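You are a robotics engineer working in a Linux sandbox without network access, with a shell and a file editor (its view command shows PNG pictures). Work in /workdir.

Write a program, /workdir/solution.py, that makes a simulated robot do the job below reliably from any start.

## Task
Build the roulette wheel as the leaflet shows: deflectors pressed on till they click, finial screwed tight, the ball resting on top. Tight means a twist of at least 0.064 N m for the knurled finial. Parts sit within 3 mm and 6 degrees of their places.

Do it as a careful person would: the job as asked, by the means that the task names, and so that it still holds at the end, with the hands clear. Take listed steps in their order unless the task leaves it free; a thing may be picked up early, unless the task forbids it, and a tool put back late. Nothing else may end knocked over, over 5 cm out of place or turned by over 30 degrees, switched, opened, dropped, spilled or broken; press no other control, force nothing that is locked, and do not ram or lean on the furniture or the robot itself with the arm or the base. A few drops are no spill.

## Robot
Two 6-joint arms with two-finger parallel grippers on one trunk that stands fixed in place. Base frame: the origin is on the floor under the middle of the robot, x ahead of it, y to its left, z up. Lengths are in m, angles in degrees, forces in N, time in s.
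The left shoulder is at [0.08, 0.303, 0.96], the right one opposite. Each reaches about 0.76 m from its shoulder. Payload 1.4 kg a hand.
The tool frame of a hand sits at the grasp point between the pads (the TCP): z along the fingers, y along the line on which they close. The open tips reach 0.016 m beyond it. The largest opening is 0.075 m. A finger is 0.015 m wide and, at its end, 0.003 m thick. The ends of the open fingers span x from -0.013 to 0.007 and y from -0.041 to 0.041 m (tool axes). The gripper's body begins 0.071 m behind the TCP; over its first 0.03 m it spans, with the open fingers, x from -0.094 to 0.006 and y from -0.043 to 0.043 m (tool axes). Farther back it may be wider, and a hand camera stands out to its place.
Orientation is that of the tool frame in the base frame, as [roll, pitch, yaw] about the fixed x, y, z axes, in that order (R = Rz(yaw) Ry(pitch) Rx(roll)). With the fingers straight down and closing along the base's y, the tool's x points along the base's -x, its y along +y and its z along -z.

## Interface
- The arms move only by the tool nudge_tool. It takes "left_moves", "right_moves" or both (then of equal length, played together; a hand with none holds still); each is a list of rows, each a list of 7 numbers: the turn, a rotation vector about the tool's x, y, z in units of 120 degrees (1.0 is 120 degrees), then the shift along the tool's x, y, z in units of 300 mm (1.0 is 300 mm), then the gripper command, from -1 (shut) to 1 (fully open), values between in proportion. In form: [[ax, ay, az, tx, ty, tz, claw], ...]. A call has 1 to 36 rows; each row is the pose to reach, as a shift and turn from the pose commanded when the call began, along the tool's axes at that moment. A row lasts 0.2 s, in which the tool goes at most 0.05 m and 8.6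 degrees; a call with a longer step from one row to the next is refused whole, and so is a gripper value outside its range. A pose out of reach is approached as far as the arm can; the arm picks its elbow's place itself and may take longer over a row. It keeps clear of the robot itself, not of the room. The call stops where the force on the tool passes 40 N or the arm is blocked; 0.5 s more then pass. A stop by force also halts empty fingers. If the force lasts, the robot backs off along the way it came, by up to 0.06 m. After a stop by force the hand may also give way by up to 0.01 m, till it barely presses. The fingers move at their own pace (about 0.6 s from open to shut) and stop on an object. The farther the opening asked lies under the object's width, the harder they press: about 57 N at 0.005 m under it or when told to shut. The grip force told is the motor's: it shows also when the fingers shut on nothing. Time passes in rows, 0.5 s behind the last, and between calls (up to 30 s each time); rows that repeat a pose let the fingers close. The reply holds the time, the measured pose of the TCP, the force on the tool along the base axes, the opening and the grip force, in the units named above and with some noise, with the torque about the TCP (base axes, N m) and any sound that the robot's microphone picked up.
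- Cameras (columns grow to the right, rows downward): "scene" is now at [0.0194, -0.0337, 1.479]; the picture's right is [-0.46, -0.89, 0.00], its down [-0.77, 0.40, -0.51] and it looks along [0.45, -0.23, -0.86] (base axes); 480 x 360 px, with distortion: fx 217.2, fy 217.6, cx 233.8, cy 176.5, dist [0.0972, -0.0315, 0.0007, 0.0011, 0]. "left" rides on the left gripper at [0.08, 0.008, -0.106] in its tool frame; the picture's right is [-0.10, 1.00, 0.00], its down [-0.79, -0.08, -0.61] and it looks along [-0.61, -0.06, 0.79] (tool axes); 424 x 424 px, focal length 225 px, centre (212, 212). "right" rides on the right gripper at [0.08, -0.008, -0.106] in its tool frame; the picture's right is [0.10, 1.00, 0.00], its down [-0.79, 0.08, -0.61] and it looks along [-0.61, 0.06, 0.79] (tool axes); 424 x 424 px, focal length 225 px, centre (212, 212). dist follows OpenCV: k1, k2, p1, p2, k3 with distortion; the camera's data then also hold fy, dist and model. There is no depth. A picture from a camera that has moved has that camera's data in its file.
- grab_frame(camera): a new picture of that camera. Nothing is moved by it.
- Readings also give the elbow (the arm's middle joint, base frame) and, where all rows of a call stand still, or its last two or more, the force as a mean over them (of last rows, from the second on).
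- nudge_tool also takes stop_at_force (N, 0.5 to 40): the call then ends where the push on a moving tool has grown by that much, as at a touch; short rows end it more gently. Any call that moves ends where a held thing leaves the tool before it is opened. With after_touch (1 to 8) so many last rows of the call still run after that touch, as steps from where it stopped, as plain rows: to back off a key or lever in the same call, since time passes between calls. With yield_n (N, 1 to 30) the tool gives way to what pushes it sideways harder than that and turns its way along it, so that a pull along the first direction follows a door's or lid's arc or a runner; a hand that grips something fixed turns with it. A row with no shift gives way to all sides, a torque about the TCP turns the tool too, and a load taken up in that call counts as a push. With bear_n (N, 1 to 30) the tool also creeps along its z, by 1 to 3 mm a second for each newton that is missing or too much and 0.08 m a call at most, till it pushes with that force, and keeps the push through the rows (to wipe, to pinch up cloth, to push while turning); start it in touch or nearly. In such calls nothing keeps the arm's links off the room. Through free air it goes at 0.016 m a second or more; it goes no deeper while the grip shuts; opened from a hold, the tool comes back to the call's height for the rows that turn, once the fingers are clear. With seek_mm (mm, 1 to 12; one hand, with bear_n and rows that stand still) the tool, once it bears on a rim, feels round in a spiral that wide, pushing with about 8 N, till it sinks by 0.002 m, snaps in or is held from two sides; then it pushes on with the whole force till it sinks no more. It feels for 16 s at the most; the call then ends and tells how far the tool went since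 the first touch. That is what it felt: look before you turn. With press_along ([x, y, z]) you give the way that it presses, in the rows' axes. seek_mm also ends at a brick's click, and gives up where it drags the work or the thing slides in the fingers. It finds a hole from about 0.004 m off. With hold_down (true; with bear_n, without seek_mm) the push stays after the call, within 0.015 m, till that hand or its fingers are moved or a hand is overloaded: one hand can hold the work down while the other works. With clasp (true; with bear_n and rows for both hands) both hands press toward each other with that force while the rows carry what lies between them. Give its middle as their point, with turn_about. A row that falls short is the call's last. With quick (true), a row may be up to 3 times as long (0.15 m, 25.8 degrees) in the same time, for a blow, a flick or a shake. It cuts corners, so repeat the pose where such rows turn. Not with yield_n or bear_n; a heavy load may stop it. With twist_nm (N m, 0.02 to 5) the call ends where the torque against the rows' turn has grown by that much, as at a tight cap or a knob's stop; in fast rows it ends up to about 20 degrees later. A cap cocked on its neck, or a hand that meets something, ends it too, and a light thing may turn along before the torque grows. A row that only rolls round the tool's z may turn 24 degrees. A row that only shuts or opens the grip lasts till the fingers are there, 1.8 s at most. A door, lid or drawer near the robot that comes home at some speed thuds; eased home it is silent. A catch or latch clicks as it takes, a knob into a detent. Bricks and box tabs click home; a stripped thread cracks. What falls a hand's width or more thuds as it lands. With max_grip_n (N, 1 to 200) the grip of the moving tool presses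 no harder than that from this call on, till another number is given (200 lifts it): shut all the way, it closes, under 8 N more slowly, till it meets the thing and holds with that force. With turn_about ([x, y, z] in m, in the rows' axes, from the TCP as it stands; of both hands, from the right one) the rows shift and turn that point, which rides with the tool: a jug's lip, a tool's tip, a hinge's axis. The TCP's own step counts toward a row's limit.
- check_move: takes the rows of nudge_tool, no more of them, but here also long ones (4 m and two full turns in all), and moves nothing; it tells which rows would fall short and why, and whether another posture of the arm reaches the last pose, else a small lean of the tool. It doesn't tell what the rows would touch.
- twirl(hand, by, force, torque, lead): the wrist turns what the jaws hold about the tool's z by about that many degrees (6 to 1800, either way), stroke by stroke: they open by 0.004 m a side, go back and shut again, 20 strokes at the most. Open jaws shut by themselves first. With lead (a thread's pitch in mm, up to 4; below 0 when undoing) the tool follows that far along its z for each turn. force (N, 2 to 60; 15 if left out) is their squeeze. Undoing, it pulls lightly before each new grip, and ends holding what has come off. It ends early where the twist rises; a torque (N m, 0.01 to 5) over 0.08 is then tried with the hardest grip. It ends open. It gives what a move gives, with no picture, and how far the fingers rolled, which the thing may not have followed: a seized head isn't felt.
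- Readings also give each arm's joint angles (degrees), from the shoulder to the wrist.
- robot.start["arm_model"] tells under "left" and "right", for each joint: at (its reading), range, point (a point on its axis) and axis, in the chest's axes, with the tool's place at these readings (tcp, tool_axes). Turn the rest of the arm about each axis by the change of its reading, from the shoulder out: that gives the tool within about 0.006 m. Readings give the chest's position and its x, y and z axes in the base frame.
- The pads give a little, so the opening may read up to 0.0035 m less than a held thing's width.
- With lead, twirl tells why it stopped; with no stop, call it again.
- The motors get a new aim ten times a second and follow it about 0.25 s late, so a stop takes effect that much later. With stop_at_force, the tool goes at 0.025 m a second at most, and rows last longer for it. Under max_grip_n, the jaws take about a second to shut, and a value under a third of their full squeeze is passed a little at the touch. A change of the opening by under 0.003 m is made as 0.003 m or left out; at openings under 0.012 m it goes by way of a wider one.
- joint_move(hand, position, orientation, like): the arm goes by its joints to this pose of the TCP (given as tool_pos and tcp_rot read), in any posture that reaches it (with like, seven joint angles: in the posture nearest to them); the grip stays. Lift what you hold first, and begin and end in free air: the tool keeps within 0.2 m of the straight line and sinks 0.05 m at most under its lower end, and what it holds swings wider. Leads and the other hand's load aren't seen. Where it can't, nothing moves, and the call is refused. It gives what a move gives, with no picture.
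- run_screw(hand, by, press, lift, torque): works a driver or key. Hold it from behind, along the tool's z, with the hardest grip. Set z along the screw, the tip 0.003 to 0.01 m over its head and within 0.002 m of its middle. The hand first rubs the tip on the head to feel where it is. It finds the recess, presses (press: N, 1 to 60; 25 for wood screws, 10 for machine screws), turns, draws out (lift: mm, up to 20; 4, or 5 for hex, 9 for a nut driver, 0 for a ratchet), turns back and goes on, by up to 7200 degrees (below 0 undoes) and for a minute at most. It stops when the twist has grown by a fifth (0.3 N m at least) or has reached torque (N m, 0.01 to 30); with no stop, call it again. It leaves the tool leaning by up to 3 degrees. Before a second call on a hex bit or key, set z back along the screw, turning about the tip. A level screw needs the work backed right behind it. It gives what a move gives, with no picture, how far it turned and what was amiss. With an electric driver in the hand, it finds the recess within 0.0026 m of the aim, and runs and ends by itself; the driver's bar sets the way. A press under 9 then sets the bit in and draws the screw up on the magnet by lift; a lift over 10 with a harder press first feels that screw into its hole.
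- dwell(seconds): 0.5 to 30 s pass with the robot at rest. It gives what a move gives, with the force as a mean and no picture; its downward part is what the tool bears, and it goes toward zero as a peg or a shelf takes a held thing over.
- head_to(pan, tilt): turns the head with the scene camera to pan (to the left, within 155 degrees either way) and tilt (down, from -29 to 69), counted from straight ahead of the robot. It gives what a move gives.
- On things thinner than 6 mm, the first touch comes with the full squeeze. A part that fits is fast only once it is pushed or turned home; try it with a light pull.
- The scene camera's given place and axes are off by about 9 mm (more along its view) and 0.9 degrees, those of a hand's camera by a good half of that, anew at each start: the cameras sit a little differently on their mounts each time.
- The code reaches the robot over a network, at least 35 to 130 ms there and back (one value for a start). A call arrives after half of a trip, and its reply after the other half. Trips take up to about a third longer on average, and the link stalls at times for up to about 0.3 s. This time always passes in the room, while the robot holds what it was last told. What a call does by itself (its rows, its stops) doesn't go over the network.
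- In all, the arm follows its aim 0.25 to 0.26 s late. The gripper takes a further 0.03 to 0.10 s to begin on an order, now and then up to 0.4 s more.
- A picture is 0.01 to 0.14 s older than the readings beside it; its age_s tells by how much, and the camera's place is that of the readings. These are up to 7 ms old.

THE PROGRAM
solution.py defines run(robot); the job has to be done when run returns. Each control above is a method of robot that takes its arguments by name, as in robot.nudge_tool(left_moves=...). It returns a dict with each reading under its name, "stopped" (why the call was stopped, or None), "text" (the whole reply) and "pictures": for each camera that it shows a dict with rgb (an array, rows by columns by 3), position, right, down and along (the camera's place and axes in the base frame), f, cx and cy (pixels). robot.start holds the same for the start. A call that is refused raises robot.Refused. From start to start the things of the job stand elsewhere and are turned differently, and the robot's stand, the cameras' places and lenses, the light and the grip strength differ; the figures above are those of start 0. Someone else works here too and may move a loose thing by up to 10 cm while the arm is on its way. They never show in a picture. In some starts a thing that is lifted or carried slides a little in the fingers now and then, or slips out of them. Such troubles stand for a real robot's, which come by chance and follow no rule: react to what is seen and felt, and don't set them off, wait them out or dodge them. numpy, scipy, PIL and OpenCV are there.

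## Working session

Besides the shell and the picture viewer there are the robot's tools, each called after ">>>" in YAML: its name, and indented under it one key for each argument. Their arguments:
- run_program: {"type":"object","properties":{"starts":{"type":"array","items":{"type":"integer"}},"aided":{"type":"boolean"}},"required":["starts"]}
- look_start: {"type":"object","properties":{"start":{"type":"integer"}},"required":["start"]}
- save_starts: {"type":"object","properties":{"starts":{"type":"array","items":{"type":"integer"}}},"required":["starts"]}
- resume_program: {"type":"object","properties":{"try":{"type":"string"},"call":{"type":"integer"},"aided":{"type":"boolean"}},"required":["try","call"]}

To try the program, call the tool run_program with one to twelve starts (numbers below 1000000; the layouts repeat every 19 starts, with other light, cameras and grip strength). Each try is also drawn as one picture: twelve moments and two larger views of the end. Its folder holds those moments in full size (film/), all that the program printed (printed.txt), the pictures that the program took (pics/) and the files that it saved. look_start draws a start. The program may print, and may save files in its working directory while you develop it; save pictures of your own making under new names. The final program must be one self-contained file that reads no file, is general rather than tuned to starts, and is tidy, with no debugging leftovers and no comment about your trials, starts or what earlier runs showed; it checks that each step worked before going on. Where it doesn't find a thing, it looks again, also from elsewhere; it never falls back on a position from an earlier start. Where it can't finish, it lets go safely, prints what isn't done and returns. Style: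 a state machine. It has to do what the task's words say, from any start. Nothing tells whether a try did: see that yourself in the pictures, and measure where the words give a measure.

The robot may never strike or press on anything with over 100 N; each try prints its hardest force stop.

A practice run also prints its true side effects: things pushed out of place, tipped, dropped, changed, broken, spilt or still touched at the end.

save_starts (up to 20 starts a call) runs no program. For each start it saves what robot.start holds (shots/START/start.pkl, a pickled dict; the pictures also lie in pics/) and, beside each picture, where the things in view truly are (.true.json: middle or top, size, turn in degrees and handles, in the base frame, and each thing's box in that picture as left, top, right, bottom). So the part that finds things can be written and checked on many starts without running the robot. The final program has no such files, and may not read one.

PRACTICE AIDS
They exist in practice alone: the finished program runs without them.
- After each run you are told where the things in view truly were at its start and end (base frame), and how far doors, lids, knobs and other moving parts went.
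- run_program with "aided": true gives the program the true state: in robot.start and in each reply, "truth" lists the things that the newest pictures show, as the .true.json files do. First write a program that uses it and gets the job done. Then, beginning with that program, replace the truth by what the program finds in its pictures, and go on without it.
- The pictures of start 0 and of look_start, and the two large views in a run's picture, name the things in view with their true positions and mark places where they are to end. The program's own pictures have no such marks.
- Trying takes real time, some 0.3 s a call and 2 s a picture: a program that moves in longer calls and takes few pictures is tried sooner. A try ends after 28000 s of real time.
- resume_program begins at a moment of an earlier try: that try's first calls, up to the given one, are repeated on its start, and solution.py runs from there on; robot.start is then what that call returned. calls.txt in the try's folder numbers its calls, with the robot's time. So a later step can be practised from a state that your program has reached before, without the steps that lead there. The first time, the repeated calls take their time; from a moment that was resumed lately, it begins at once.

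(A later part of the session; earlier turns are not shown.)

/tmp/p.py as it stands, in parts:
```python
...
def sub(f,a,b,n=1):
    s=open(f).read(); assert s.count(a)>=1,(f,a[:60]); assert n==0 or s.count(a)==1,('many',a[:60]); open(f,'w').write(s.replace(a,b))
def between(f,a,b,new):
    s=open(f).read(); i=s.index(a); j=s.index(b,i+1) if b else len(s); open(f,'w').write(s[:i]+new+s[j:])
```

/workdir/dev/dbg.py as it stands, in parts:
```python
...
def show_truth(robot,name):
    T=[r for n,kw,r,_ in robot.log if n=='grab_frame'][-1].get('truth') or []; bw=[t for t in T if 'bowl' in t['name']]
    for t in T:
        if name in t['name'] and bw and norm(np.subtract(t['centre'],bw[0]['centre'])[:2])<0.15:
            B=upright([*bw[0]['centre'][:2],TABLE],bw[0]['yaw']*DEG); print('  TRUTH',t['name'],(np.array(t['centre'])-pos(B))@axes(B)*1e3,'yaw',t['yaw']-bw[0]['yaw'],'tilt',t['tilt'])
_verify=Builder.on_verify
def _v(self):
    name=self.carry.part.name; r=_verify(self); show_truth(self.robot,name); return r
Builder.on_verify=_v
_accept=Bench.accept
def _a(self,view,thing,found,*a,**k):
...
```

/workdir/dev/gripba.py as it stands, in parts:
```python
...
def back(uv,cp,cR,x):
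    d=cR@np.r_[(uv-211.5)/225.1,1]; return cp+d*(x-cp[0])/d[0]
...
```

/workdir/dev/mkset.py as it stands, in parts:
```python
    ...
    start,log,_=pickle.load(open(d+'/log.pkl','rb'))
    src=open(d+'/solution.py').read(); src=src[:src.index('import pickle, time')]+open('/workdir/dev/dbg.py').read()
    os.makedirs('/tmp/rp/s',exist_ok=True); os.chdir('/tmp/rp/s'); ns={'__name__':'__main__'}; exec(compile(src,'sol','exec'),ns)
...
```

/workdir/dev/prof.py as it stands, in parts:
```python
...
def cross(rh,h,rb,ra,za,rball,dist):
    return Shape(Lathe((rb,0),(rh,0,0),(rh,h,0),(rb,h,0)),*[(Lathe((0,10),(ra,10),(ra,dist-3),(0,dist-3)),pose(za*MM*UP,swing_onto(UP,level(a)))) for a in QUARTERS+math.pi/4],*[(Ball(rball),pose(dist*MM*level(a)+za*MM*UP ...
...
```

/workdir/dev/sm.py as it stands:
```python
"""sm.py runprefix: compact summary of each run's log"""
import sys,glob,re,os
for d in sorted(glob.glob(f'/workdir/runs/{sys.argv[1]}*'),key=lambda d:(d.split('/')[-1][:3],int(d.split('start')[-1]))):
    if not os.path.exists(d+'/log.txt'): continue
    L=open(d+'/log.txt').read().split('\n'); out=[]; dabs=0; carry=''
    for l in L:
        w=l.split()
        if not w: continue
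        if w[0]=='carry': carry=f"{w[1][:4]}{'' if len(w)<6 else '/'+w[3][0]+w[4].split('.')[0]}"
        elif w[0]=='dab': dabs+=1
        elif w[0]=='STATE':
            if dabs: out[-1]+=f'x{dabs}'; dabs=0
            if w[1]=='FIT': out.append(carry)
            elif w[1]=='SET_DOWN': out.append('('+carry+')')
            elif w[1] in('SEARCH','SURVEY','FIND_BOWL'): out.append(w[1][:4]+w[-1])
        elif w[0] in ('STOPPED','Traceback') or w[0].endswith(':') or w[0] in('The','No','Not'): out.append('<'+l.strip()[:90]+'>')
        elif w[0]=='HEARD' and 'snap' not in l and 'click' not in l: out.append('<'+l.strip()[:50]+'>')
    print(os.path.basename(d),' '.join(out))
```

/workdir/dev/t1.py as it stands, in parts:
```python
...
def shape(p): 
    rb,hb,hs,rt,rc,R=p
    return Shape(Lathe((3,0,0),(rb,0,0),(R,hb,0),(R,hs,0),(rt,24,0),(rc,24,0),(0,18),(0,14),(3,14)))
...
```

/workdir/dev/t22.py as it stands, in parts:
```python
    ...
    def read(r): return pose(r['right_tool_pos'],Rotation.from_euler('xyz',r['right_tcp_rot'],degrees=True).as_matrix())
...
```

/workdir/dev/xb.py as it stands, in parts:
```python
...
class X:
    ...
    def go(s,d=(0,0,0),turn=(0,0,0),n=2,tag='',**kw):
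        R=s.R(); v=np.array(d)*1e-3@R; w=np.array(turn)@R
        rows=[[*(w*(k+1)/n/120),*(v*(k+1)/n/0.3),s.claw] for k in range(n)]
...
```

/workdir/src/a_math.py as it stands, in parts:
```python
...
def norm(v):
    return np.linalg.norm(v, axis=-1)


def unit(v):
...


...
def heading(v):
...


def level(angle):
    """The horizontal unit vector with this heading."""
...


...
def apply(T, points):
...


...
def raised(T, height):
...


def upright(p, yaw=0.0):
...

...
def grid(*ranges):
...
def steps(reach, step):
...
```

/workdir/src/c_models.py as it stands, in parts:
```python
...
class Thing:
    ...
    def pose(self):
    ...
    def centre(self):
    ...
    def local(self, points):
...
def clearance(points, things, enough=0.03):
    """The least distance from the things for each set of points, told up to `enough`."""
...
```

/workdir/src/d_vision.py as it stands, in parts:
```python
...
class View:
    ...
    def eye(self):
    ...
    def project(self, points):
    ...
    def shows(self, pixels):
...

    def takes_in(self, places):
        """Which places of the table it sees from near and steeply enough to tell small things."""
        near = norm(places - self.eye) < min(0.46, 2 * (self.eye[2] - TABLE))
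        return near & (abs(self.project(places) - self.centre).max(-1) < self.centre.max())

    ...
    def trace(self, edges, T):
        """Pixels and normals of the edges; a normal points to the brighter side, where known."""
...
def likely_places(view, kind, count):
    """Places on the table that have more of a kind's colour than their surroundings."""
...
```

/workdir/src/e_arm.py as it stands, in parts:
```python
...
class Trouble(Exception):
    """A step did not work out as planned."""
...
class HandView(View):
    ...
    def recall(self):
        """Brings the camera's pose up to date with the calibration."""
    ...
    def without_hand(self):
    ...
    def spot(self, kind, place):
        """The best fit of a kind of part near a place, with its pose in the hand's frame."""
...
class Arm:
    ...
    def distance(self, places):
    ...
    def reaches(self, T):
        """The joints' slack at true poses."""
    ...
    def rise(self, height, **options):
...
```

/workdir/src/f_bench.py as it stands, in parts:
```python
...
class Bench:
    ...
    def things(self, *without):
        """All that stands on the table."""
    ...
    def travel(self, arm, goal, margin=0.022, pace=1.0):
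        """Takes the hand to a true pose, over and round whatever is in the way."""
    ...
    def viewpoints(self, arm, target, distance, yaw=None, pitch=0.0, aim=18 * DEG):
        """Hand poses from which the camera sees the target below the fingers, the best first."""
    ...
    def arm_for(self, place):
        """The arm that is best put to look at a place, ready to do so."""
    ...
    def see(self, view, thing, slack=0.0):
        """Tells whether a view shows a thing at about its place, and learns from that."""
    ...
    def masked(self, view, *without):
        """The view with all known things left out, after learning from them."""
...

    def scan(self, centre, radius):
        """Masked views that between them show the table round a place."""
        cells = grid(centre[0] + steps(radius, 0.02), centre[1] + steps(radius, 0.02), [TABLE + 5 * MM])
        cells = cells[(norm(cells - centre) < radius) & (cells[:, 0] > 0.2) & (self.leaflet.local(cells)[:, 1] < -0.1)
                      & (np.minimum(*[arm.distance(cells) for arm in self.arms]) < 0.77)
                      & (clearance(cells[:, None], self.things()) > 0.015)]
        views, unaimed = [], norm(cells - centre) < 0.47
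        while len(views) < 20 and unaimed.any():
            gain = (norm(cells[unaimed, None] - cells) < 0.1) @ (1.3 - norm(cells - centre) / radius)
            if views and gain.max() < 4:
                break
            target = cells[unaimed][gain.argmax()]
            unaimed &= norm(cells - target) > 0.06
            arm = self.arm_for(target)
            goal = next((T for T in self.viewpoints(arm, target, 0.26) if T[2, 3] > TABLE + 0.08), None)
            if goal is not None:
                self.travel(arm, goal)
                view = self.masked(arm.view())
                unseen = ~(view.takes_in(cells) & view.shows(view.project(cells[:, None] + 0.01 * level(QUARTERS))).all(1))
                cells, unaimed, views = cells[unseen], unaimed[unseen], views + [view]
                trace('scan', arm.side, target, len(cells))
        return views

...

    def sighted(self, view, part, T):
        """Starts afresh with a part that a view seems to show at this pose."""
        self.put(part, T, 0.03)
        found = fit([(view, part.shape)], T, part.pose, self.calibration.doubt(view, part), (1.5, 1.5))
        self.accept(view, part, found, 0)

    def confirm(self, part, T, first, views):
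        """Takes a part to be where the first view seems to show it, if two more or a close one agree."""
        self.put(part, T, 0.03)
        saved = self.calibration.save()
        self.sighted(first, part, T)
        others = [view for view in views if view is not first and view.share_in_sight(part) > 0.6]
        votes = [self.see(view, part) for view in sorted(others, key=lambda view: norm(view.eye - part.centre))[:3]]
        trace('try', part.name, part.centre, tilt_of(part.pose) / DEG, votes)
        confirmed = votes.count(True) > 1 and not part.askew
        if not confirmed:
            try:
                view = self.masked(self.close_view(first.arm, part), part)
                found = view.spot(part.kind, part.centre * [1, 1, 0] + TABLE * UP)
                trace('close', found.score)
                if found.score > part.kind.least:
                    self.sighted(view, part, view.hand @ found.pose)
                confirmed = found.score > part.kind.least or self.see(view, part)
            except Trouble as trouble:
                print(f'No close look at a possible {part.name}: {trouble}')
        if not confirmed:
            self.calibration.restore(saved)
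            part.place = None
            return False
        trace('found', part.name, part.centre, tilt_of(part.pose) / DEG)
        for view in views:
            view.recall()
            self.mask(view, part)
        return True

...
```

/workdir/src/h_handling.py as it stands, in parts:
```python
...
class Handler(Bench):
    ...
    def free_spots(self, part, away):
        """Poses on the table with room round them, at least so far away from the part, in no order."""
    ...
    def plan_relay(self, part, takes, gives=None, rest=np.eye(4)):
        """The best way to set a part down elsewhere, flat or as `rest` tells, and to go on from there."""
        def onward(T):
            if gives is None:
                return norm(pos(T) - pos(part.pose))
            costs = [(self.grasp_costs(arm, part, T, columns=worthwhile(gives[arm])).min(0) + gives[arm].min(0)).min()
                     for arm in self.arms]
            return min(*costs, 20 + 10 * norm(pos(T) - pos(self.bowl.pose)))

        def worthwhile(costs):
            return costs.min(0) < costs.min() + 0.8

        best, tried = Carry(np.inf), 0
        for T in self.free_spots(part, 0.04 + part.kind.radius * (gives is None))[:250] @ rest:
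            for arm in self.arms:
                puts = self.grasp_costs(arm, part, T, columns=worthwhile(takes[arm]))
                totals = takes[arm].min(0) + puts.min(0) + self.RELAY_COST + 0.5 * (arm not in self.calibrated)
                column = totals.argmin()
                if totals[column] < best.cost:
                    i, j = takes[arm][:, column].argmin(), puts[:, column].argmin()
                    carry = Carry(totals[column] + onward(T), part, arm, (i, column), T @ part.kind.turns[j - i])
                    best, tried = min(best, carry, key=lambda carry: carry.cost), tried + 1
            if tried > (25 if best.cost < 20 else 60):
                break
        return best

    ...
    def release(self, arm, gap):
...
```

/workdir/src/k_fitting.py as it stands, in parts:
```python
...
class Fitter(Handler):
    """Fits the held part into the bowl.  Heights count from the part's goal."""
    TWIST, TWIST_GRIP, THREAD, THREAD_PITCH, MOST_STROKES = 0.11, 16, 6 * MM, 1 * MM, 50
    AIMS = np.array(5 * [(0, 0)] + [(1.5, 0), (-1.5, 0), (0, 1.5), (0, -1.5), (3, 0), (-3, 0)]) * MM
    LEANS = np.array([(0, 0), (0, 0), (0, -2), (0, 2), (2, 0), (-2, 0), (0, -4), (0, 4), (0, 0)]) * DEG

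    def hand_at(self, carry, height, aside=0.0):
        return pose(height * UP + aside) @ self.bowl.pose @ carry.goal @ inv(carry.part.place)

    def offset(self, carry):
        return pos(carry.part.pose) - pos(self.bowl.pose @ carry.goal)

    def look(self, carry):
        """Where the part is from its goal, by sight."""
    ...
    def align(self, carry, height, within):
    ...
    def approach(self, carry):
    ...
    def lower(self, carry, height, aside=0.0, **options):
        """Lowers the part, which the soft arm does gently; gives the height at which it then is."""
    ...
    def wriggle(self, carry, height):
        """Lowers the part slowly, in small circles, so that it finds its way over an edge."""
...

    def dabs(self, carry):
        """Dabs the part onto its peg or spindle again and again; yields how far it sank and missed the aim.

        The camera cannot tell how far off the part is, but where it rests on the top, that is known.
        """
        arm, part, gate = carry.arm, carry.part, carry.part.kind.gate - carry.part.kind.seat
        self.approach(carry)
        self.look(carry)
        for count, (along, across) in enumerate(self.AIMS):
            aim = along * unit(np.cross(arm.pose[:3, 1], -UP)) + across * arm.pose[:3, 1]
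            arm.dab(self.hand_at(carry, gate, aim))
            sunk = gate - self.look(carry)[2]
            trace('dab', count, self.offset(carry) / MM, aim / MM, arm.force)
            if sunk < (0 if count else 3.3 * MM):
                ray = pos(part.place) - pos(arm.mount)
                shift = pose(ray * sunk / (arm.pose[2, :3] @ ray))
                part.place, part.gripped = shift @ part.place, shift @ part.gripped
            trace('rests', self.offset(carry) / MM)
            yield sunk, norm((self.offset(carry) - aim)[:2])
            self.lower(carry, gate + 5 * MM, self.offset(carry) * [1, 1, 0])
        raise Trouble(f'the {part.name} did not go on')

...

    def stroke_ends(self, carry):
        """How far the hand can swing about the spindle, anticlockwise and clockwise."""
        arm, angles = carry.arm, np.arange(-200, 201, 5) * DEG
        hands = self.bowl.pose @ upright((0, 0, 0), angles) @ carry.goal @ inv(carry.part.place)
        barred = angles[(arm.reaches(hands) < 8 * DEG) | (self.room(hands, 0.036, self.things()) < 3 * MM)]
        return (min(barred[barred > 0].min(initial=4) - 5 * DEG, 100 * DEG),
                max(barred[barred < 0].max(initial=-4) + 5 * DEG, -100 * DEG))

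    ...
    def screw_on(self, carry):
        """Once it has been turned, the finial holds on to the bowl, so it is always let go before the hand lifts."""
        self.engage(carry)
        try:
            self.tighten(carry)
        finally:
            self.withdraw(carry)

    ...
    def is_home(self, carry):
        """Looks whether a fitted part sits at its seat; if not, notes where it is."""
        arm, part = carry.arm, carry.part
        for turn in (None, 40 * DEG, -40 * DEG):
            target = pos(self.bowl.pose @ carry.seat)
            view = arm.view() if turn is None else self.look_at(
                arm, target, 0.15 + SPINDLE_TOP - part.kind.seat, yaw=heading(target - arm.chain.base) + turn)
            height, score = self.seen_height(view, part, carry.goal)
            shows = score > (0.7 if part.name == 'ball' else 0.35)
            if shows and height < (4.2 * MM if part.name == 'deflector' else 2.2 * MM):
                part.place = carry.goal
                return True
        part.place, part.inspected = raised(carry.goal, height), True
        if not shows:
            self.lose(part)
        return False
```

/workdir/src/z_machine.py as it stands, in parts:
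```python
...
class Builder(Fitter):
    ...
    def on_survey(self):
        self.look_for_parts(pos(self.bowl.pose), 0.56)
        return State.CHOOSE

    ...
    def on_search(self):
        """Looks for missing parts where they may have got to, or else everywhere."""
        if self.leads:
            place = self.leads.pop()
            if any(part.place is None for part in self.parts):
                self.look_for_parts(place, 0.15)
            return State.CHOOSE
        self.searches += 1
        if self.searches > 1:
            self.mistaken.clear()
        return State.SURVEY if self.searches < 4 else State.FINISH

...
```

```bash
cd /workdir && mkdir -p dev/bak/s037 && cp src/*.py dev/bak/s037/ && python3 - <<'E'
exec(open('dev/p.py').read())
f='src/k_fitting.py'
sub(f,'''    LEANS = np.array([(0, 0), (0, 0), (0, -2), (0, 2), (2, 0), (-2, 0), (0, -4), (0, 4), (0, 0)]) * DEG
''','''    SUNK = 3.3 * MM
''')
between(f,'    def dabs(self, carry):','    def stroke_ends','''    def twist(self, carry, height):
        """Presses the part down with a twist, for a close fit binds at some turns.  The wheel and cross go back."""
        arm, part, goal = carry.arm, carry.part, carry.goal
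        carry.goal = max(goal @ upright((0, 0, 0), np.array([15, -15]) * DEG),
                         key=lambda T: arm.reaches(self.bowl.pose @ raised(T, height) @ inv(part.place)))
        reached = self.lower(carry, height)
        if part.kind.copies < 36:
            carry.goal = goal
            reached = self.lower(carry, height)
        return reached

    def dabs(self, carry):
        """Dabs the part onto its peg or spindle till it holds fast; yields how far it sank and missed the aim.

        The camera cannot tell how far off the part is, but where it rests on the top, that is known.
        """
        arm, part, gate = carry.arm, carry.part, carry.part.kind.gate - carry.part.kind.seat
        self.approach(carry)
        self.look(carry)
        for count, (along, across) in enumerate(self.AIMS):
            aim = along * unit(np.cross(arm.pose[:3, 1], -UP)) + across * arm.pose[:3, 1]
            arm.dab(self.hand_at(carry, gate, aim))
            sunk = gate - self.look(carry)[2]
            trace('dab', count, self.offset(carry) / MM, aim / MM, arm.force)
            if sunk < (0 if count else self.SUNK):
                ray = pos(part.place) - pos(arm.mount)
                shift = pose(ray * sunk / (arm.pose[2, :3] @ ray))
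                part.place, part.gripped = shift @ part.place, shift @ part.gripped
            trace('rests', self.offset(carry) / MM)
            yield sunk, norm((self.offset(carry) - aim)[:2])
            down = self.offset(carry)[2] < gate - self.SUNK
            self.lower(carry, gate + 5 * MM, self.offset(carry) * [1, 1, 0])
            if down and arm.force[2] < -3.5:
                return
        raise Trouble(f'the {part.name} did not go on')

    def is_threaded(self, carry):
        offset = self.offset(carry)
        return norm(offset[:2]) < 5 * MM and offset[2] < carry.part.kind.gate - carry.part.kind.seat

    def engage(self, carry):
        """Gets the part onto the spindle."""
        for sunk, _ in self.dabs(carry):
            if sunk > self.SUNK:
                return

    def withdraw(self, carry, gap=4 * MM):
        arm = carry.arm
        arm.rise(0, touching=True)
        if arm.held:
            self.release(arm, gap)
        arm.rise(max(SPINDLE_TOP + TABLE + TIP + 0.015 - arm.pose[2, 3], 0.035))

    def press_on(self, carry):
        """Presses a deflector onto its peg till it clicks, or holds against a light pull."""
        carry.arm.sounds = ''
        for sunk, miss in self.dabs(carry):
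            aside = self.offset(carry) * [1, 1, 0]
            for force in (8, 14, 22) if miss < 2 * MM or sunk > self.SUNK else ():
                self.lower(carry, 0, aside, push=-force * UP)
                if 'snap' in carry.arm.sounds or 'click' in carry.arm.sounds:
                    return self.withdraw(carry, 3 * MM)
        self.lower(carry, 0, self.offset(carry) * [1, 1, 0])
        self.withdraw(carry, 3 * MM)

    def slide_down(self, carry):
        """Takes a ring over the spindle's shoulder and on as far as the hand can go."""
        kind = carry.part.kind
        shoulder, height, sticks = SHOULDER - kind.seat, self.offset(carry)[2], 0
        for _ in range(20):
            if height > shoulder - 7 * MM:
                self.align(carry, shoulder + 5 * MM, 0.5 * MM)
                height = self.wriggle(carry, shoulder - 7 * MM)
            target = max(height - 0.015, kind.drop - 4 * MM)
            height = self.lower(carry, target)
            if height > max(target + 5 * MM, kind.drop + 2 * MM):
                sticks += 1
                height = self.twist(carry, target - min(sticks - 1, 4) * 2 * MM)
            if height < kind.drop + 2 * MM:
                return
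            if sticks > 6:
                break
        raise Trouble(f'the {kind.name} sticks on the spindle')

    def slide_on(self, carry):
        """A part on the spindle may hold on to the bowl, so it is always let go before the hand lifts."""
        if self.is_threaded(carry):
            self.twist(carry, self.offset(carry)[2])
        else:
            self.engage(carry)
        try:
            self.slide_down(carry)
        finally:
            self.withdraw(carry)

''')
sub(f,'''        """Once it has been turned, the finial holds on to the bowl, so it is always let go before the hand lifts."""
        self.engage(carry)
''','''        if not self.is_threaded(carry):
            self.engage(carry)
''')
sub(f,'''            if shows and height < (4.2 * MM if part.name == 'deflector' else 2.2 * MM):
''','''            if shows and height < max(4.2 * MM, part.kind.drop - 4 * MM):
''')
sub(f,'''"""Looks whether a fitted part sits at its seat; if not, notes where it is."""''','''"""Looks whether a part sits at its seat, or has dropped beyond the fingers; if not, notes where it is."""''')

f='src/h_handling.py'
sub(f,'''        for T in self.free_spots(part, 0.04 + part.kind.radius * (gives is None))[:250] @ rest:
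''','''        away = max(0.04 + part.kind.radius * (gives is None), (2 * part.kind.radius + 0.01) * part.askew)
        for T in self.free_spots(part, away)[:250] @ rest:
''')

f='src/d_vision.py'
sub(f,'''    def takes_in(self, places):
        """Which places of the table it sees from near and steeply enough to tell small things."""
        near = norm(places - self.eye) < min(0.46, 2 * (self.eye[2] - TABLE))
''','''    def takes_in(self, places, within=0.46):
        """Which places of the table it sees from near and steeply enough to tell small things."""
        near = norm(places - self.eye) < min(within, 2 * (self.eye[2] - TABLE))
''')
f='src/f_bench.py'
between(f,'    def scan(self','    def sighted','''    def scan(self, centre, radius, within):
        """Masked views that between them show the table round a place, from within some distance."""
        cells = grid(centre[0] + steps(radius, 0.02), centre[1] + steps(radius, 0.02), [TABLE + 5 * MM])
        cells = cells[(norm(cells - centre) < radius) & (cells[:, 0] > 0.2) & (self.leaflet.local(cells)[:, 1] < -0.03)
                      & (np.minimum(*[arm.distance(cells) for arm in self.arms]) < 0.77)
                      & (clearance(cells[:, None], self.things()) > 0.015)]
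        views, unaimed = [], norm(cells - centre) < 0.47
        while len(views) < 8 / within and unaimed.any():
            gain = (norm(cells[unaimed, None] - cells) < 0.1) @ (1.3 - norm(cells - centre) / radius)
            if views and gain.max() < 4:
                break
            target = cells[unaimed][gain.argmax()]
            unaimed &= norm(cells - target) > 0.06
            arm = self.arm_for(target)
            yaw = heading(target - arm.chain.base) + self.random.uniform(-40, 40) * DEG * (self.border is not None)
            goals = self.viewpoints(arm, target, min(0.26, 0.7 * within), yaw)
            goal = next((T for T in goals if T[2, 3] > TABLE + 0.07), None)
            if goal is not None:
                self.travel(arm, goal)
                view = self.masked(arm.view())
                shown = view.shows(view.project(cells[:, None] + 0.01 * level(QUARTERS))).all(1)
                unseen = ~(view.takes_in(cells, within) & shown)
                cells, unaimed, views = cells[unseen], unaimed[unseen], views + [view]
                trace('scan', arm.side, target, len(cells))
        return views

    def look_for(self, kind, views):
        """Looks for the lost parts of a kind in the views, and in the close ones that are added on the way."""
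        lost = [part for part in self.parts if part.kind is kind and part.place is None]
        tried, searched = list(self.mistaken.get(kind, [])), 0
        while lost and searched < len(views) < 50:
            sightings = [(view, view.spot(kind, place)) for view in views[searched:]
                         for place in likely_places(view.without_hand(), kind, 8 if kind.paint is jagged else 3)]
            searched = len(views)
            for view, found in sorted(sightings, key=lambda sighting: -sighting[1].score):
                view.recall()
                T = view.hand @ found.pose
                if (lost and found.score > kind.least and view.shows(view.project(apply(T, kind.shape.centre[None])))[0]
                        and all(norm(pos(T) - other) > 0.012 for other in tried)):
                    tried.append(pos(T))
                    if self.confirm(lost[-1], T, view, views):
                        lost.pop()

    def look_for_parts(self, centre, radius, within):
        """Looks for the parts whose places are unknown, round a place."""
        views = self.scan(centre, radius, within)
        for kind in KINDS.values():
            self.look_for(kind, views)
        if self.border is None:
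            self.border = ConvexHull(np.vstack([apply(thing.pose, thing.shape.points)[:, :2]
                                                for thing in self.things()])).equations

''')
sub(f,'''                confirmed = found.score > part.kind.least or self.see(view, part)
''','''                confirmed = found.score > part.kind.least or self.see(view, part)
                views += [view] * confirmed
''')
f='src/z_machine.py'
sub(f,"self.look_for_parts(pos(self.bowl.pose), 0.56)","self.look_for_parts(pos(self.bowl.pose), 0.56, 0.33 if self.searches else 0.46)")
sub(f,"self.look_for_parts(place, 0.15)","self.look_for_parts(place, 0.15, 0.36)")
sub('dev/dbg.py','''    name=self.carry.part.name; r=_verify(self); show_truth(self.robot,name); return r''','''    name=self.carry.part.name
    try: return _verify(self)
    finally: show_truth(self.robot,name)''')
E
./mk.sh dbg
```

```text
2214 solution.py
```

>>> run_program:
  starts: [0,5,8,11,15,1]
  aided: true

```text
start 0: the program ran to its end; ended at 1221 s after 731 calls; force stops 0; side effects: none; picture: runs/040_start0/film.png
truly, at the start (base frame, m): roulette bowl middle [0.434, -0.383, 0.797], turned -90.0 degrees; white spacer middle [0.35, -0.636, 0.741], turned 166.0 degrees; ball bearing middle [0.315, -0.682, 0.74], turned -172.0 degrees; numbered wheel middle [0.505, -0.65, 0.752], turned -94.0 degrees; wooden cone middle [0.319, -0.162, 0.749], turned -94.0 degrees; brass turret middle [0.41, -0.05, 0.747], turned 104.0 degrees; cross handle middle [0.44, -0.15, 0.74], turned 177.0 degrees; red collar middle [0.562, -0.026, 0.738], turned -53.0 degrees; roulette ball middle [0.35, -0.57, 0.753], turned -119.0 degrees; knurled finial middle [0.581, -0.119, 0.747], turned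 -111.0 degrees; diamond deflector middle [0.468, -0.038, 0.74], turned 63.0 degrees; diamond deflector middle [0.504, 0.044, 0.74], turned 151.0 degrees; ball stand middle [0.35, -0.57, 0.741], turned -119.0 degrees; brown chip carrier middle [0.556, 0.67, 0.87], turned -60.0 degrees
truly, at the end (base frame, m): roulette bowl middle [0.434, -0.383, 0.797], turned -90.0 degrees; numbered wheel middle [0.434, -0.383, 0.782], turned -96.0 degrees; wooden cone middle [0.434, -0.383, 0.789], turned -163.0 degrees; brass turret middle [0.434, -0.383, 0.816], turned 48.0 degrees; cross handle middle [0.434, -0.383, 0.834], turned 176.0 degrees; red collar middle [0.562, -0.026, 0.738], turned -53.0 degrees; roulette ball middle [0.35, -0.57, 0.753], turned -119.0 degrees; knurled finial middle [0.581, -0.119, 0.747], turned -111.0 degrees; diamond deflector middle [0.435, -0.487, 0.79], turned -89.0 degrees; diamond deflector middle [0.33, -0.384, 0.79], turned 91.0 degrees; diamond deflector middle [0.538, -0.382, 0.79], turned 91.0 degrees; ball stand middle [0.35, -0.57, 0.741], turned -119.0 degrees
left ['cross', 'collar', 'finial', 'ball'] cpu 134

start 5: the program ran to its end; ended at 78 s after 44 calls; force stops 0; side effects: none; picture: runs/040_start5/film.png
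truly, at the start (base frame, m): roulette bowl middle [0.373, -0.337, 0.797], turned -87.0 degrees; white spacer middle [0.316, -0.609, 0.741], turned 71.0 degrees; ball bearing middle [0.261, -0.614, 0.74], turned 134.0 degrees; numbered wheel middle [0.497, -0.67, 0.752], turned -27.0 degrees; wooden cone middle [0.412, -0.03, 0.749], turned 90.0 degrees; brass turret middle [0.321, -0.115, 0.747], turned 167.0 degrees; cross handle middle [0.449, 0.101, 0.74], turned 134.0 degrees; red collar middle [0.434, -0.157, 0.738], turned 50.0 degrees; roulette ball middle [0.325, -0.521, 0.753], turned -89.0 degrees; knurled finial middle [0.56, 0.004, 0.747], turned 81.0 degrees; diamond deflector middle [0.564, -0.089, 0.74], turned -168.0 degrees; diamond deflector middle [0.558, -0.189, 0.74], turned -37.0 degrees; diamond deflector middle [0.617, -0.031, 0.74], turned 94.0 degrees; diamond deflector middle [0.558, -0.128, 0.74], turned 0.0 degrees; ball stand middle [0.325, -0.521, 0.741], turned -89.0 degrees; brown chip carrier middle [0.506, 0.72, 0.87], turned -60.0 degrees
truly, at the end (base frame, m): roulette bowl middle [0.373, -0.337, 0.797], turned -87.0 degrees; white spacer middle [0.316, -0.609, 0.741], turned 71.0 degrees; ball bearing middle [0.261, -0.614, 0.74], turned 134.0 degrees; numbered wheel middle [0.497, -0.67, 0.752], turned -27.0 degrees; wooden cone middle [0.412, -0.03, 0.749], turned 90.0 degrees; brass turret middle [0.321, -0.115, 0.747], turned 167.0 degrees; cross handle middle [0.449, 0.101, 0.74], turned 134.0 degrees; red collar middle [0.434, -0.157, 0.738], turned 50.0 degrees; knurled finial middle [0.56, 0.004, 0.747], turned 81.0 degrees; diamond deflector middle [0.564, -0.089, 0.74], turned -168.0 degrees; diamond deflector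 middle [0.558, -0.189, 0.74], turned -37.0 degrees; diamond deflector middle [0.617, -0.031, 0.74], turned 94.0 degrees; roulette leaflet middle [0.706, -0.302, 0.868], turned -94.0 degrees
 1478, in look_for_parts
    self.look_for(kind, views)
    ~~~~~~~~~~~~~^^^^^^^^^^^^^
  File "solution.py", line 1471, in look_for
    if self.confirm(lost[-1], T, view, views):
       ~~~~~~~~~~~~^^^^^^^^^^^^^^^^^^^^^^^^^^
  File "solution.py", line 1506, in confirm
    views += [view] * confirmed
             ~~~~~~~^~~~~~~~~~~
TypeError: can't multiply sequence by non-int of type 'numpy.bool'

left ['deflector', 'deflector', 'deflector', 'deflector', 'spacer', 'bearing', 'wheel', 'cone', 'turret', 'cross', 'collar', 'finial', 'ball'] cpu 9

start 8: the program ran to its end; ended at 109 s after 57 calls; force stops 0; side effects: none; picture: runs/040_start8/film.png
truly, at the start (base frame, m): roulette bowl middle [0.425, -0.33, 0.797], turned -90.0 degrees; white spacer middle [0.314, -0.624, 0.741], turned 161.0 degrees; ball bearing middle [0.322, -0.503, 0.74], turned 180.0 degrees; numbered wheel middle [0.526, -0.684, 0.752], turned -3.0 degrees; wooden cone middle [0.364, -0.064, 0.749], turned -120.0 degrees; brass turret middle [0.505, 0.145, 0.754], turned -130.0 degrees; cross handle middle [0.482, 0.142, 0.74], turned -163.0 degrees; red collar middle [0.551, -0.038, 0.738], turned 138.0 degrees; roulette ball middle [0.374, -0.513, 0.753], turned -61.0 degrees; knurled finial middle [0.464, -0.119, 0.747], turned -117.0 degrees; diamond deflector middle [0.548, -0.084, 0.74], turned -164.0 degrees; diamond deflector middle [0.507, 0.007, 0.74], turned -85.0 degrees; ball stand middle [0.374, -0.513, 0.741], turned -61.0 degrees; roulette leaflet middle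 [0.738, -0.345, 0.868], turned -86.0 degrees
truly, at the end (base frame, m): roulette bowl middle [0.425, -0.33, 0.797], turned -90.0 degrees; white spacer middle [0.314, -0.624, 0.741], turned 161.0 degrees; ball bearing middle [0.322, -0.503, 0.74], turned 180.0 degrees; numbered wheel middle [0.526, -0.684, 0.752], turned -3.0 degrees; wooden cone middle [0.364, -0.064, 0.749], turned -120.0 degrees; brass turret middle [0.505, 0.145, 0.754], turned -130.0 degrees; cross handle middle [0.482, 0.142, 0.74], turned -163.0 degrees; red collar middle [0.551, -0.038, 0.738], turned 138.0 degrees; diamond deflector middle [0.548, -0.084, 0.74], turned -164.0 degrees; diamond deflector middle [0.507, 0.007, 0.74], turned -85.0 degrees
 1478, in look_for_parts
    self.look_for(kind, views)
    ~~~~~~~~~~~~~^^^^^^^^^^^^^
  File "solution.py", line 1471, in look_for
    if self.confirm(lost[-1], T, view, views):
       ~~~~~~~~~~~~^^^^^^^^^^^^^^^^^^^^^^^^^^
  File "solution.py", line 1506, in confirm
    views += [view] * confirmed
             ~~~~~~~^~~~~~~~~~~
TypeError: can't multiply sequence by non-int of type 'numpy.bool'

left ['deflector', 'deflector', 'deflector', 'deflector', 'spacer', 'bearing', 'wheel', 'cone', 'turret', 'cross', 'collar', 'finial', 'ball'] cpu 11

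start 11: the program ran to its end; ended at 91 s after 50 calls; force stops 0; side effects: none; picture: runs/040_start11/film.png
truly, at the start (base frame, m): roulette bowl middle [0.375, -0.33, 0.797], turned -90.0 degrees; white spacer middle [0.281, -0.501, 0.741], turned -170.0 degrees; ball bearing middle [0.271, -0.556, 0.74], turned -18.0 degrees; numbered wheel middle [0.467, -0.676, 0.752], turned -174.0 degrees; wooden cone middle [0.386, -0.095, 0.756], turned -162.0 degrees; brass turret middle [0.542, -0.062, 0.752], turned 176.0 degrees; cross handle middle [0.509, -0.111, 0.741], turned -78.0 degrees; red collar middle [0.421, 0.001, 0.738], turned -93.0 degrees; roulette ball middle [0.334, -0.535, 0.753], turned -101.0 degrees; knurled finial middle [0.346, 0.056, 0.747], turned -32.0 degrees; diamond deflector middle [0.511, -0.014, 0.74], turned -155.0 degrees; diamond deflector middle [0.47, 0.117, 0.74], turned -30.0 degrees; diamond deflector middle [0.443, 0.039, 0.74], turned 10.0 degrees; ball stand middle [0.334, -0.535, 0.741], turned -101.0 degrees; brown chip carrier middle [0.506, 0.72, 0.87], turned -60.0 degrees
truly, at the end (base frame, m): roulette bowl middle [0.375, -0.33, 0.797], turned -90.0 degrees; white spacer middle [0.281, -0.501, 0.741], turned -170.0 degrees; ball bearing middle [0.271, -0.556, 0.74], turned -18.0 degrees; numbered wheel middle [0.467, -0.676, 0.752], turned -174.0 degrees; wooden cone middle [0.386, -0.095, 0.756], turned -162.0 degrees; brass turret middle [0.542, -0.062, 0.752], turned 176.0 degrees; cross handle middle [0.509, -0.111, 0.741], turned -78.0 degrees; red collar middle [0.421, 0.001, 0.738], turned -93.0 degrees; knurled finial middle [0.346, 0.056, 0.747], turned -32.0 degrees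; diamond deflector middle [0.511, -0.014, 0.74], turned -155.0 degrees; diamond deflector middle [0.47, 0.117, 0.74], turned -30.0 degrees; diamond deflector middle [0.443, 0.039, 0.74], turned 10.0 degrees; roulette leaflet middle [0.711, -0.293, 0.868], turned -83.0 degrees
 1478, in look_for_parts
    self.look_for(kind, views)
    ~~~~~~~~~~~~~^^^^^^^^^^^^^
  File "solution.py", line 1471, in look_for
    if self.confirm(lost[-1], T, view, views):
       ~~~~~~~~~~~~^^^^^^^^^^^^^^^^^^^^^^^^^^
  File "solution.py", line 1506, in confirm
    views += [view] * confirmed
             ~~~~~~~^~~~~~~~~~~
TypeError: can't multiply sequence by non-int of type 'numpy.bool'

left ['deflector', 'deflector', 'deflector', 'deflector', 'spacer', 'bearing', 'wheel', 'cone', 'turret', 'cross', 'collar', 'finial', 'ball'] cpu 12

start 15: the program ran to its end; ended at 98 s after 48 calls; force stops 0; side effects: none; picture: runs/040_start15/film.png
truly, at the start (base frame, m): roulette bowl middle [0.375, -0.38, 0.797], turned -90.0 degrees; white spacer middle [0.338, -0.559, 0.741], turned -76.0 degrees; ball bearing middle [0.298, -0.679, 0.74], turned -31.0 degrees; numbered wheel middle [0.444, -0.718, 0.752], turned -169.0 degrees; wooden cone middle [0.325, -0.126, 0.749], turned -59.0 degrees; brass turret middle [0.523, -0.015, 0.747], turned 5.0 degrees; cross handle middle [0.514, -0.181, 0.74], turned -100.0 degrees; red collar middle [0.407, 0.037, 0.738], turned 24.0 degrees; roulette ball middle [0.295, -0.596, 0.753], turned -97.0 degrees; knurled finial middle [0.551, -0.179, 0.748], turned -53.0 degrees; diamond deflector middle [0.575, -0.087, 0.74], turned 179.0 degrees; diamond deflector middle [0.44, -0.081, 0.74], turned 49.0 degrees;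 diamond deflector middle [0.352, 0.048, 0.74], turned -29.0 degrees; ball stand middle [0.295, -0.596, 0.741], turned -97.0 degrees; brown chip carrier middle [0.506, 0.67, 0.87], turned -60.0 degrees; roulette leaflet middle [0.673, -0.481, 0.868], turned -85.0 degrees
truly, at the end (base frame, m): roulette bowl middle [0.375, -0.38, 0.797], turned -90.0 degrees; white spacer middle [0.338, -0.559, 0.741], turned -76.0 degrees; ball bearing middle [0.298, -0.679, 0.74], turned -31.0 degrees; numbered wheel middle [0.483, -0.672, 0.752], turned -167.0 degrees; wooden cone middle [0.325, -0.126, 0.749], turned -59.0 degrees; brass turret middle [0.523, -0.015, 0.747], turned 5.0 degrees; cross handle middle [0.514, -0.181, 0.74], turned -100.0 degrees; red collar middle [0.407, 0.037, 0.738], turned 24.0 degrees; knurled finial middle [0.551, -0.179, 0.748], turned -53.0 degrees; diamond deflector middle [0.575, -0.087, 0.74], turned 179.0 degrees; diamond deflector middle [0.44, -0.081, 0.74], turned 49.0 degrees; diamond deflector middle [0.352, 0.048, 0.74], turned -29.0 degrees; diamond deflector middle [0.599, -0.192, 0.74], turned 121.0 degrees; roulette leaflet middle [0.673, -0.481, 0.868], turned -85.0 degrees
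 1478, in look_for_parts
    self.look_for(kind, views)
    ~~~~~~~~~~~~~^^^^^^^^^^^^^
  File "solution.py", line 1471, in look_for
    if self.confirm(lost[-1], T, view, views):
       ~~~~~~~~~~~~^^^^^^^^^^^^^^^^^^^^^^^^^^
  File "solution.py", line 1506, in confirm
    views += [view] * confirmed
             ~~~~~~~^~~~~~~~~~~
TypeError: can't multiply sequence by non-int of type 'numpy.bool'

left ['deflector', 'deflector', 'deflector', 'deflector', 'spacer', 'bearing', 'wheel', 'cone', 'turret', 'cross', 'collar', 'finial', 'ball'] cpu 12

start 1: the program ran to its end; ended at 113 s after 63 calls; force stops 0; side effects: none; picture: runs/040_start1/film.png
truly, at the start (base frame, m): roulette bowl middle [0.393, -0.383, 0.797], turned -93.0 degrees; white spacer middle [0.325, -0.644, 0.741], turned -124.0 degrees; numbered wheel middle [0.45, -0.681, 0.752], turned -89.0 degrees; wooden cone middle [0.556, -0.096, 0.755], turned 133.0 degrees; brass turret middle [0.492, 0.017, 0.747], turned -102.0 degrees; cross handle middle [0.532, -0.16, 0.741], turned -102.0 degrees; red collar middle [0.507, 0.053, 0.738], turned 150.0 degrees; roulette ball middle [0.262, -0.577, 0.753], turned -104.0 degrees; knurled finial middle [0.385, -0.049, 0.747], turned -178.0 degrees; diamond deflector middle [0.459, -0.181, 0.74], turned -84.0 degrees; diamond deflector middle [0.411, -0.189, 0.74], turned -124.0 degrees; diamond deflector middle [0.393, 0.051, 0.74], turned 53.0 degrees; diamond deflector middle [0.374, -0.143, 0.74], turned 102.0 degrees; ball stand middle [0.262, -0.577, 0.741], turned -104.0 degrees; price card middle [0.528, 0.625, 0.96], turned -62.0 degrees; brown chip carrier middle [0.506, 0.67, 0.87], turned -60.0 degrees
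truly, at the end (base frame, m): roulette bowl middle [0.48, -0.334, 0.797], turned -94.0 degrees; white spacer middle [0.325, -0.644, 0.741], turned -124.0 degrees; ball bearing middle [0.295, -0.694, 0.74], turned 114.0 degrees; numbered wheel middle [0.45, -0.681, 0.752], turned -89.0 degrees; wooden cone middle [0.556, -0.096, 0.755], turned 133.0 degrees; brass turret middle [0.492, 0.017, 0.747], turned -102.0 degrees; cross handle middle [0.532, -0.16, 0.741], turned -102.0 degrees; red collar middle [0.507, 0.053, 0.738], turned 150.0 degrees; knurled finial middle [0.385, -0.049, 0.747], turned -178.0 degrees; diamond deflector middle [0.459, -0.181, 0.74], turned -84.0 degrees; diamond deflector middle [0.411, -0.189, 0.74], turned -124.0 degrees; diamond deflector middle [0.393, 0.051, 0.74], turned 53.0 degrees; diamond deflector middle [0.374, -0.143, 0.74], turned 102.0 degrees; price card middle [0.528, 0.625, 0.96], turned -62.0 degrees
 1478, in look_for_parts
    self.look_for(kind, views)
    ~~~~~~~~~~~~~^^^^^^^^^^^^^
  File "solution.py", line 1471, in look_for
    if self.confirm(lost[-1], T, view, views):
       ~~~~~~~~~~~~^^^^^^^^^^^^^^^^^^^^^^^^^^
  File "solution.py", line 1506, in confirm
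    views += [view] * confirmed
             ~~~~~~~^~~~~~~~~~~
TypeError: can't multiply sequence by non-int of type 'numpy.bool'

left ['deflector', 'deflector', 'deflector', 'deflector', 'spacer', 'bearing', 'wheel', 'cone', 'turret', 'cross', 'collar', 'finial', 'ball'] cpu 13
```

```bash
cd /workdir && python3 dev/sm.py 040
```

```text
040_start0 FIND#4 SURV#14 defl/r9x1 defl/r17x1 defl/r41x1 defl/r37x3 <PICK: the spacer does not show under the hand> <The spacer is not where it seemed to be.> SEAR#208 spac/r5x1 bear/r5x1 whee/r21x1 cone/r1x1 turr/r1x1 cros/r1 <FIT: the cross sticks on the spindle>x1 <PICK: the fingers did not close on the cross> <PICK: the fingers did not close on the cross> <PICK: the fingers did not close on the cross> <The cross is not where it seemed to be.> SEAR#554 SEAR#554 SURV#554 SEAR#617 SURV#617 SEAR#675 SURV#675 SEAR#730 <Not done: cross, collar, finial, ball>
040_start1 FIND#4 <FIND_BOWL: the right camera did not see the bowl where it was> FIND#15 SURV#26 <Traceback (most recent call last):> <try: B.run()> <TypeError: can't multiply sequence by non-int of type 'numpy.bool'>
040_start5 FIND#4 SURV#14 <Traceback (most recent call last):> <try: B.run()> <TypeError: can't multiply sequence by non-int of type 'numpy.bool'>
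040_start8 FIND#4 SURV#14 <Traceback (most recent call last):> <try: B.run()> <TypeError: can't multiply sequence by non-int of type 'numpy.bool'>
040_start11 FIND#4 SURV#14 <Traceback (most recent call last):> <try: B.run()> <TypeError: can't multiply sequence by non-int of type 'numpy.bool'>
040_start15 FIND#4 SURV#14 <Traceback (most recent call last):> <try: B.run()> <TypeError: can't multiply sequence by non-int of type 'numpy.bool'>
```

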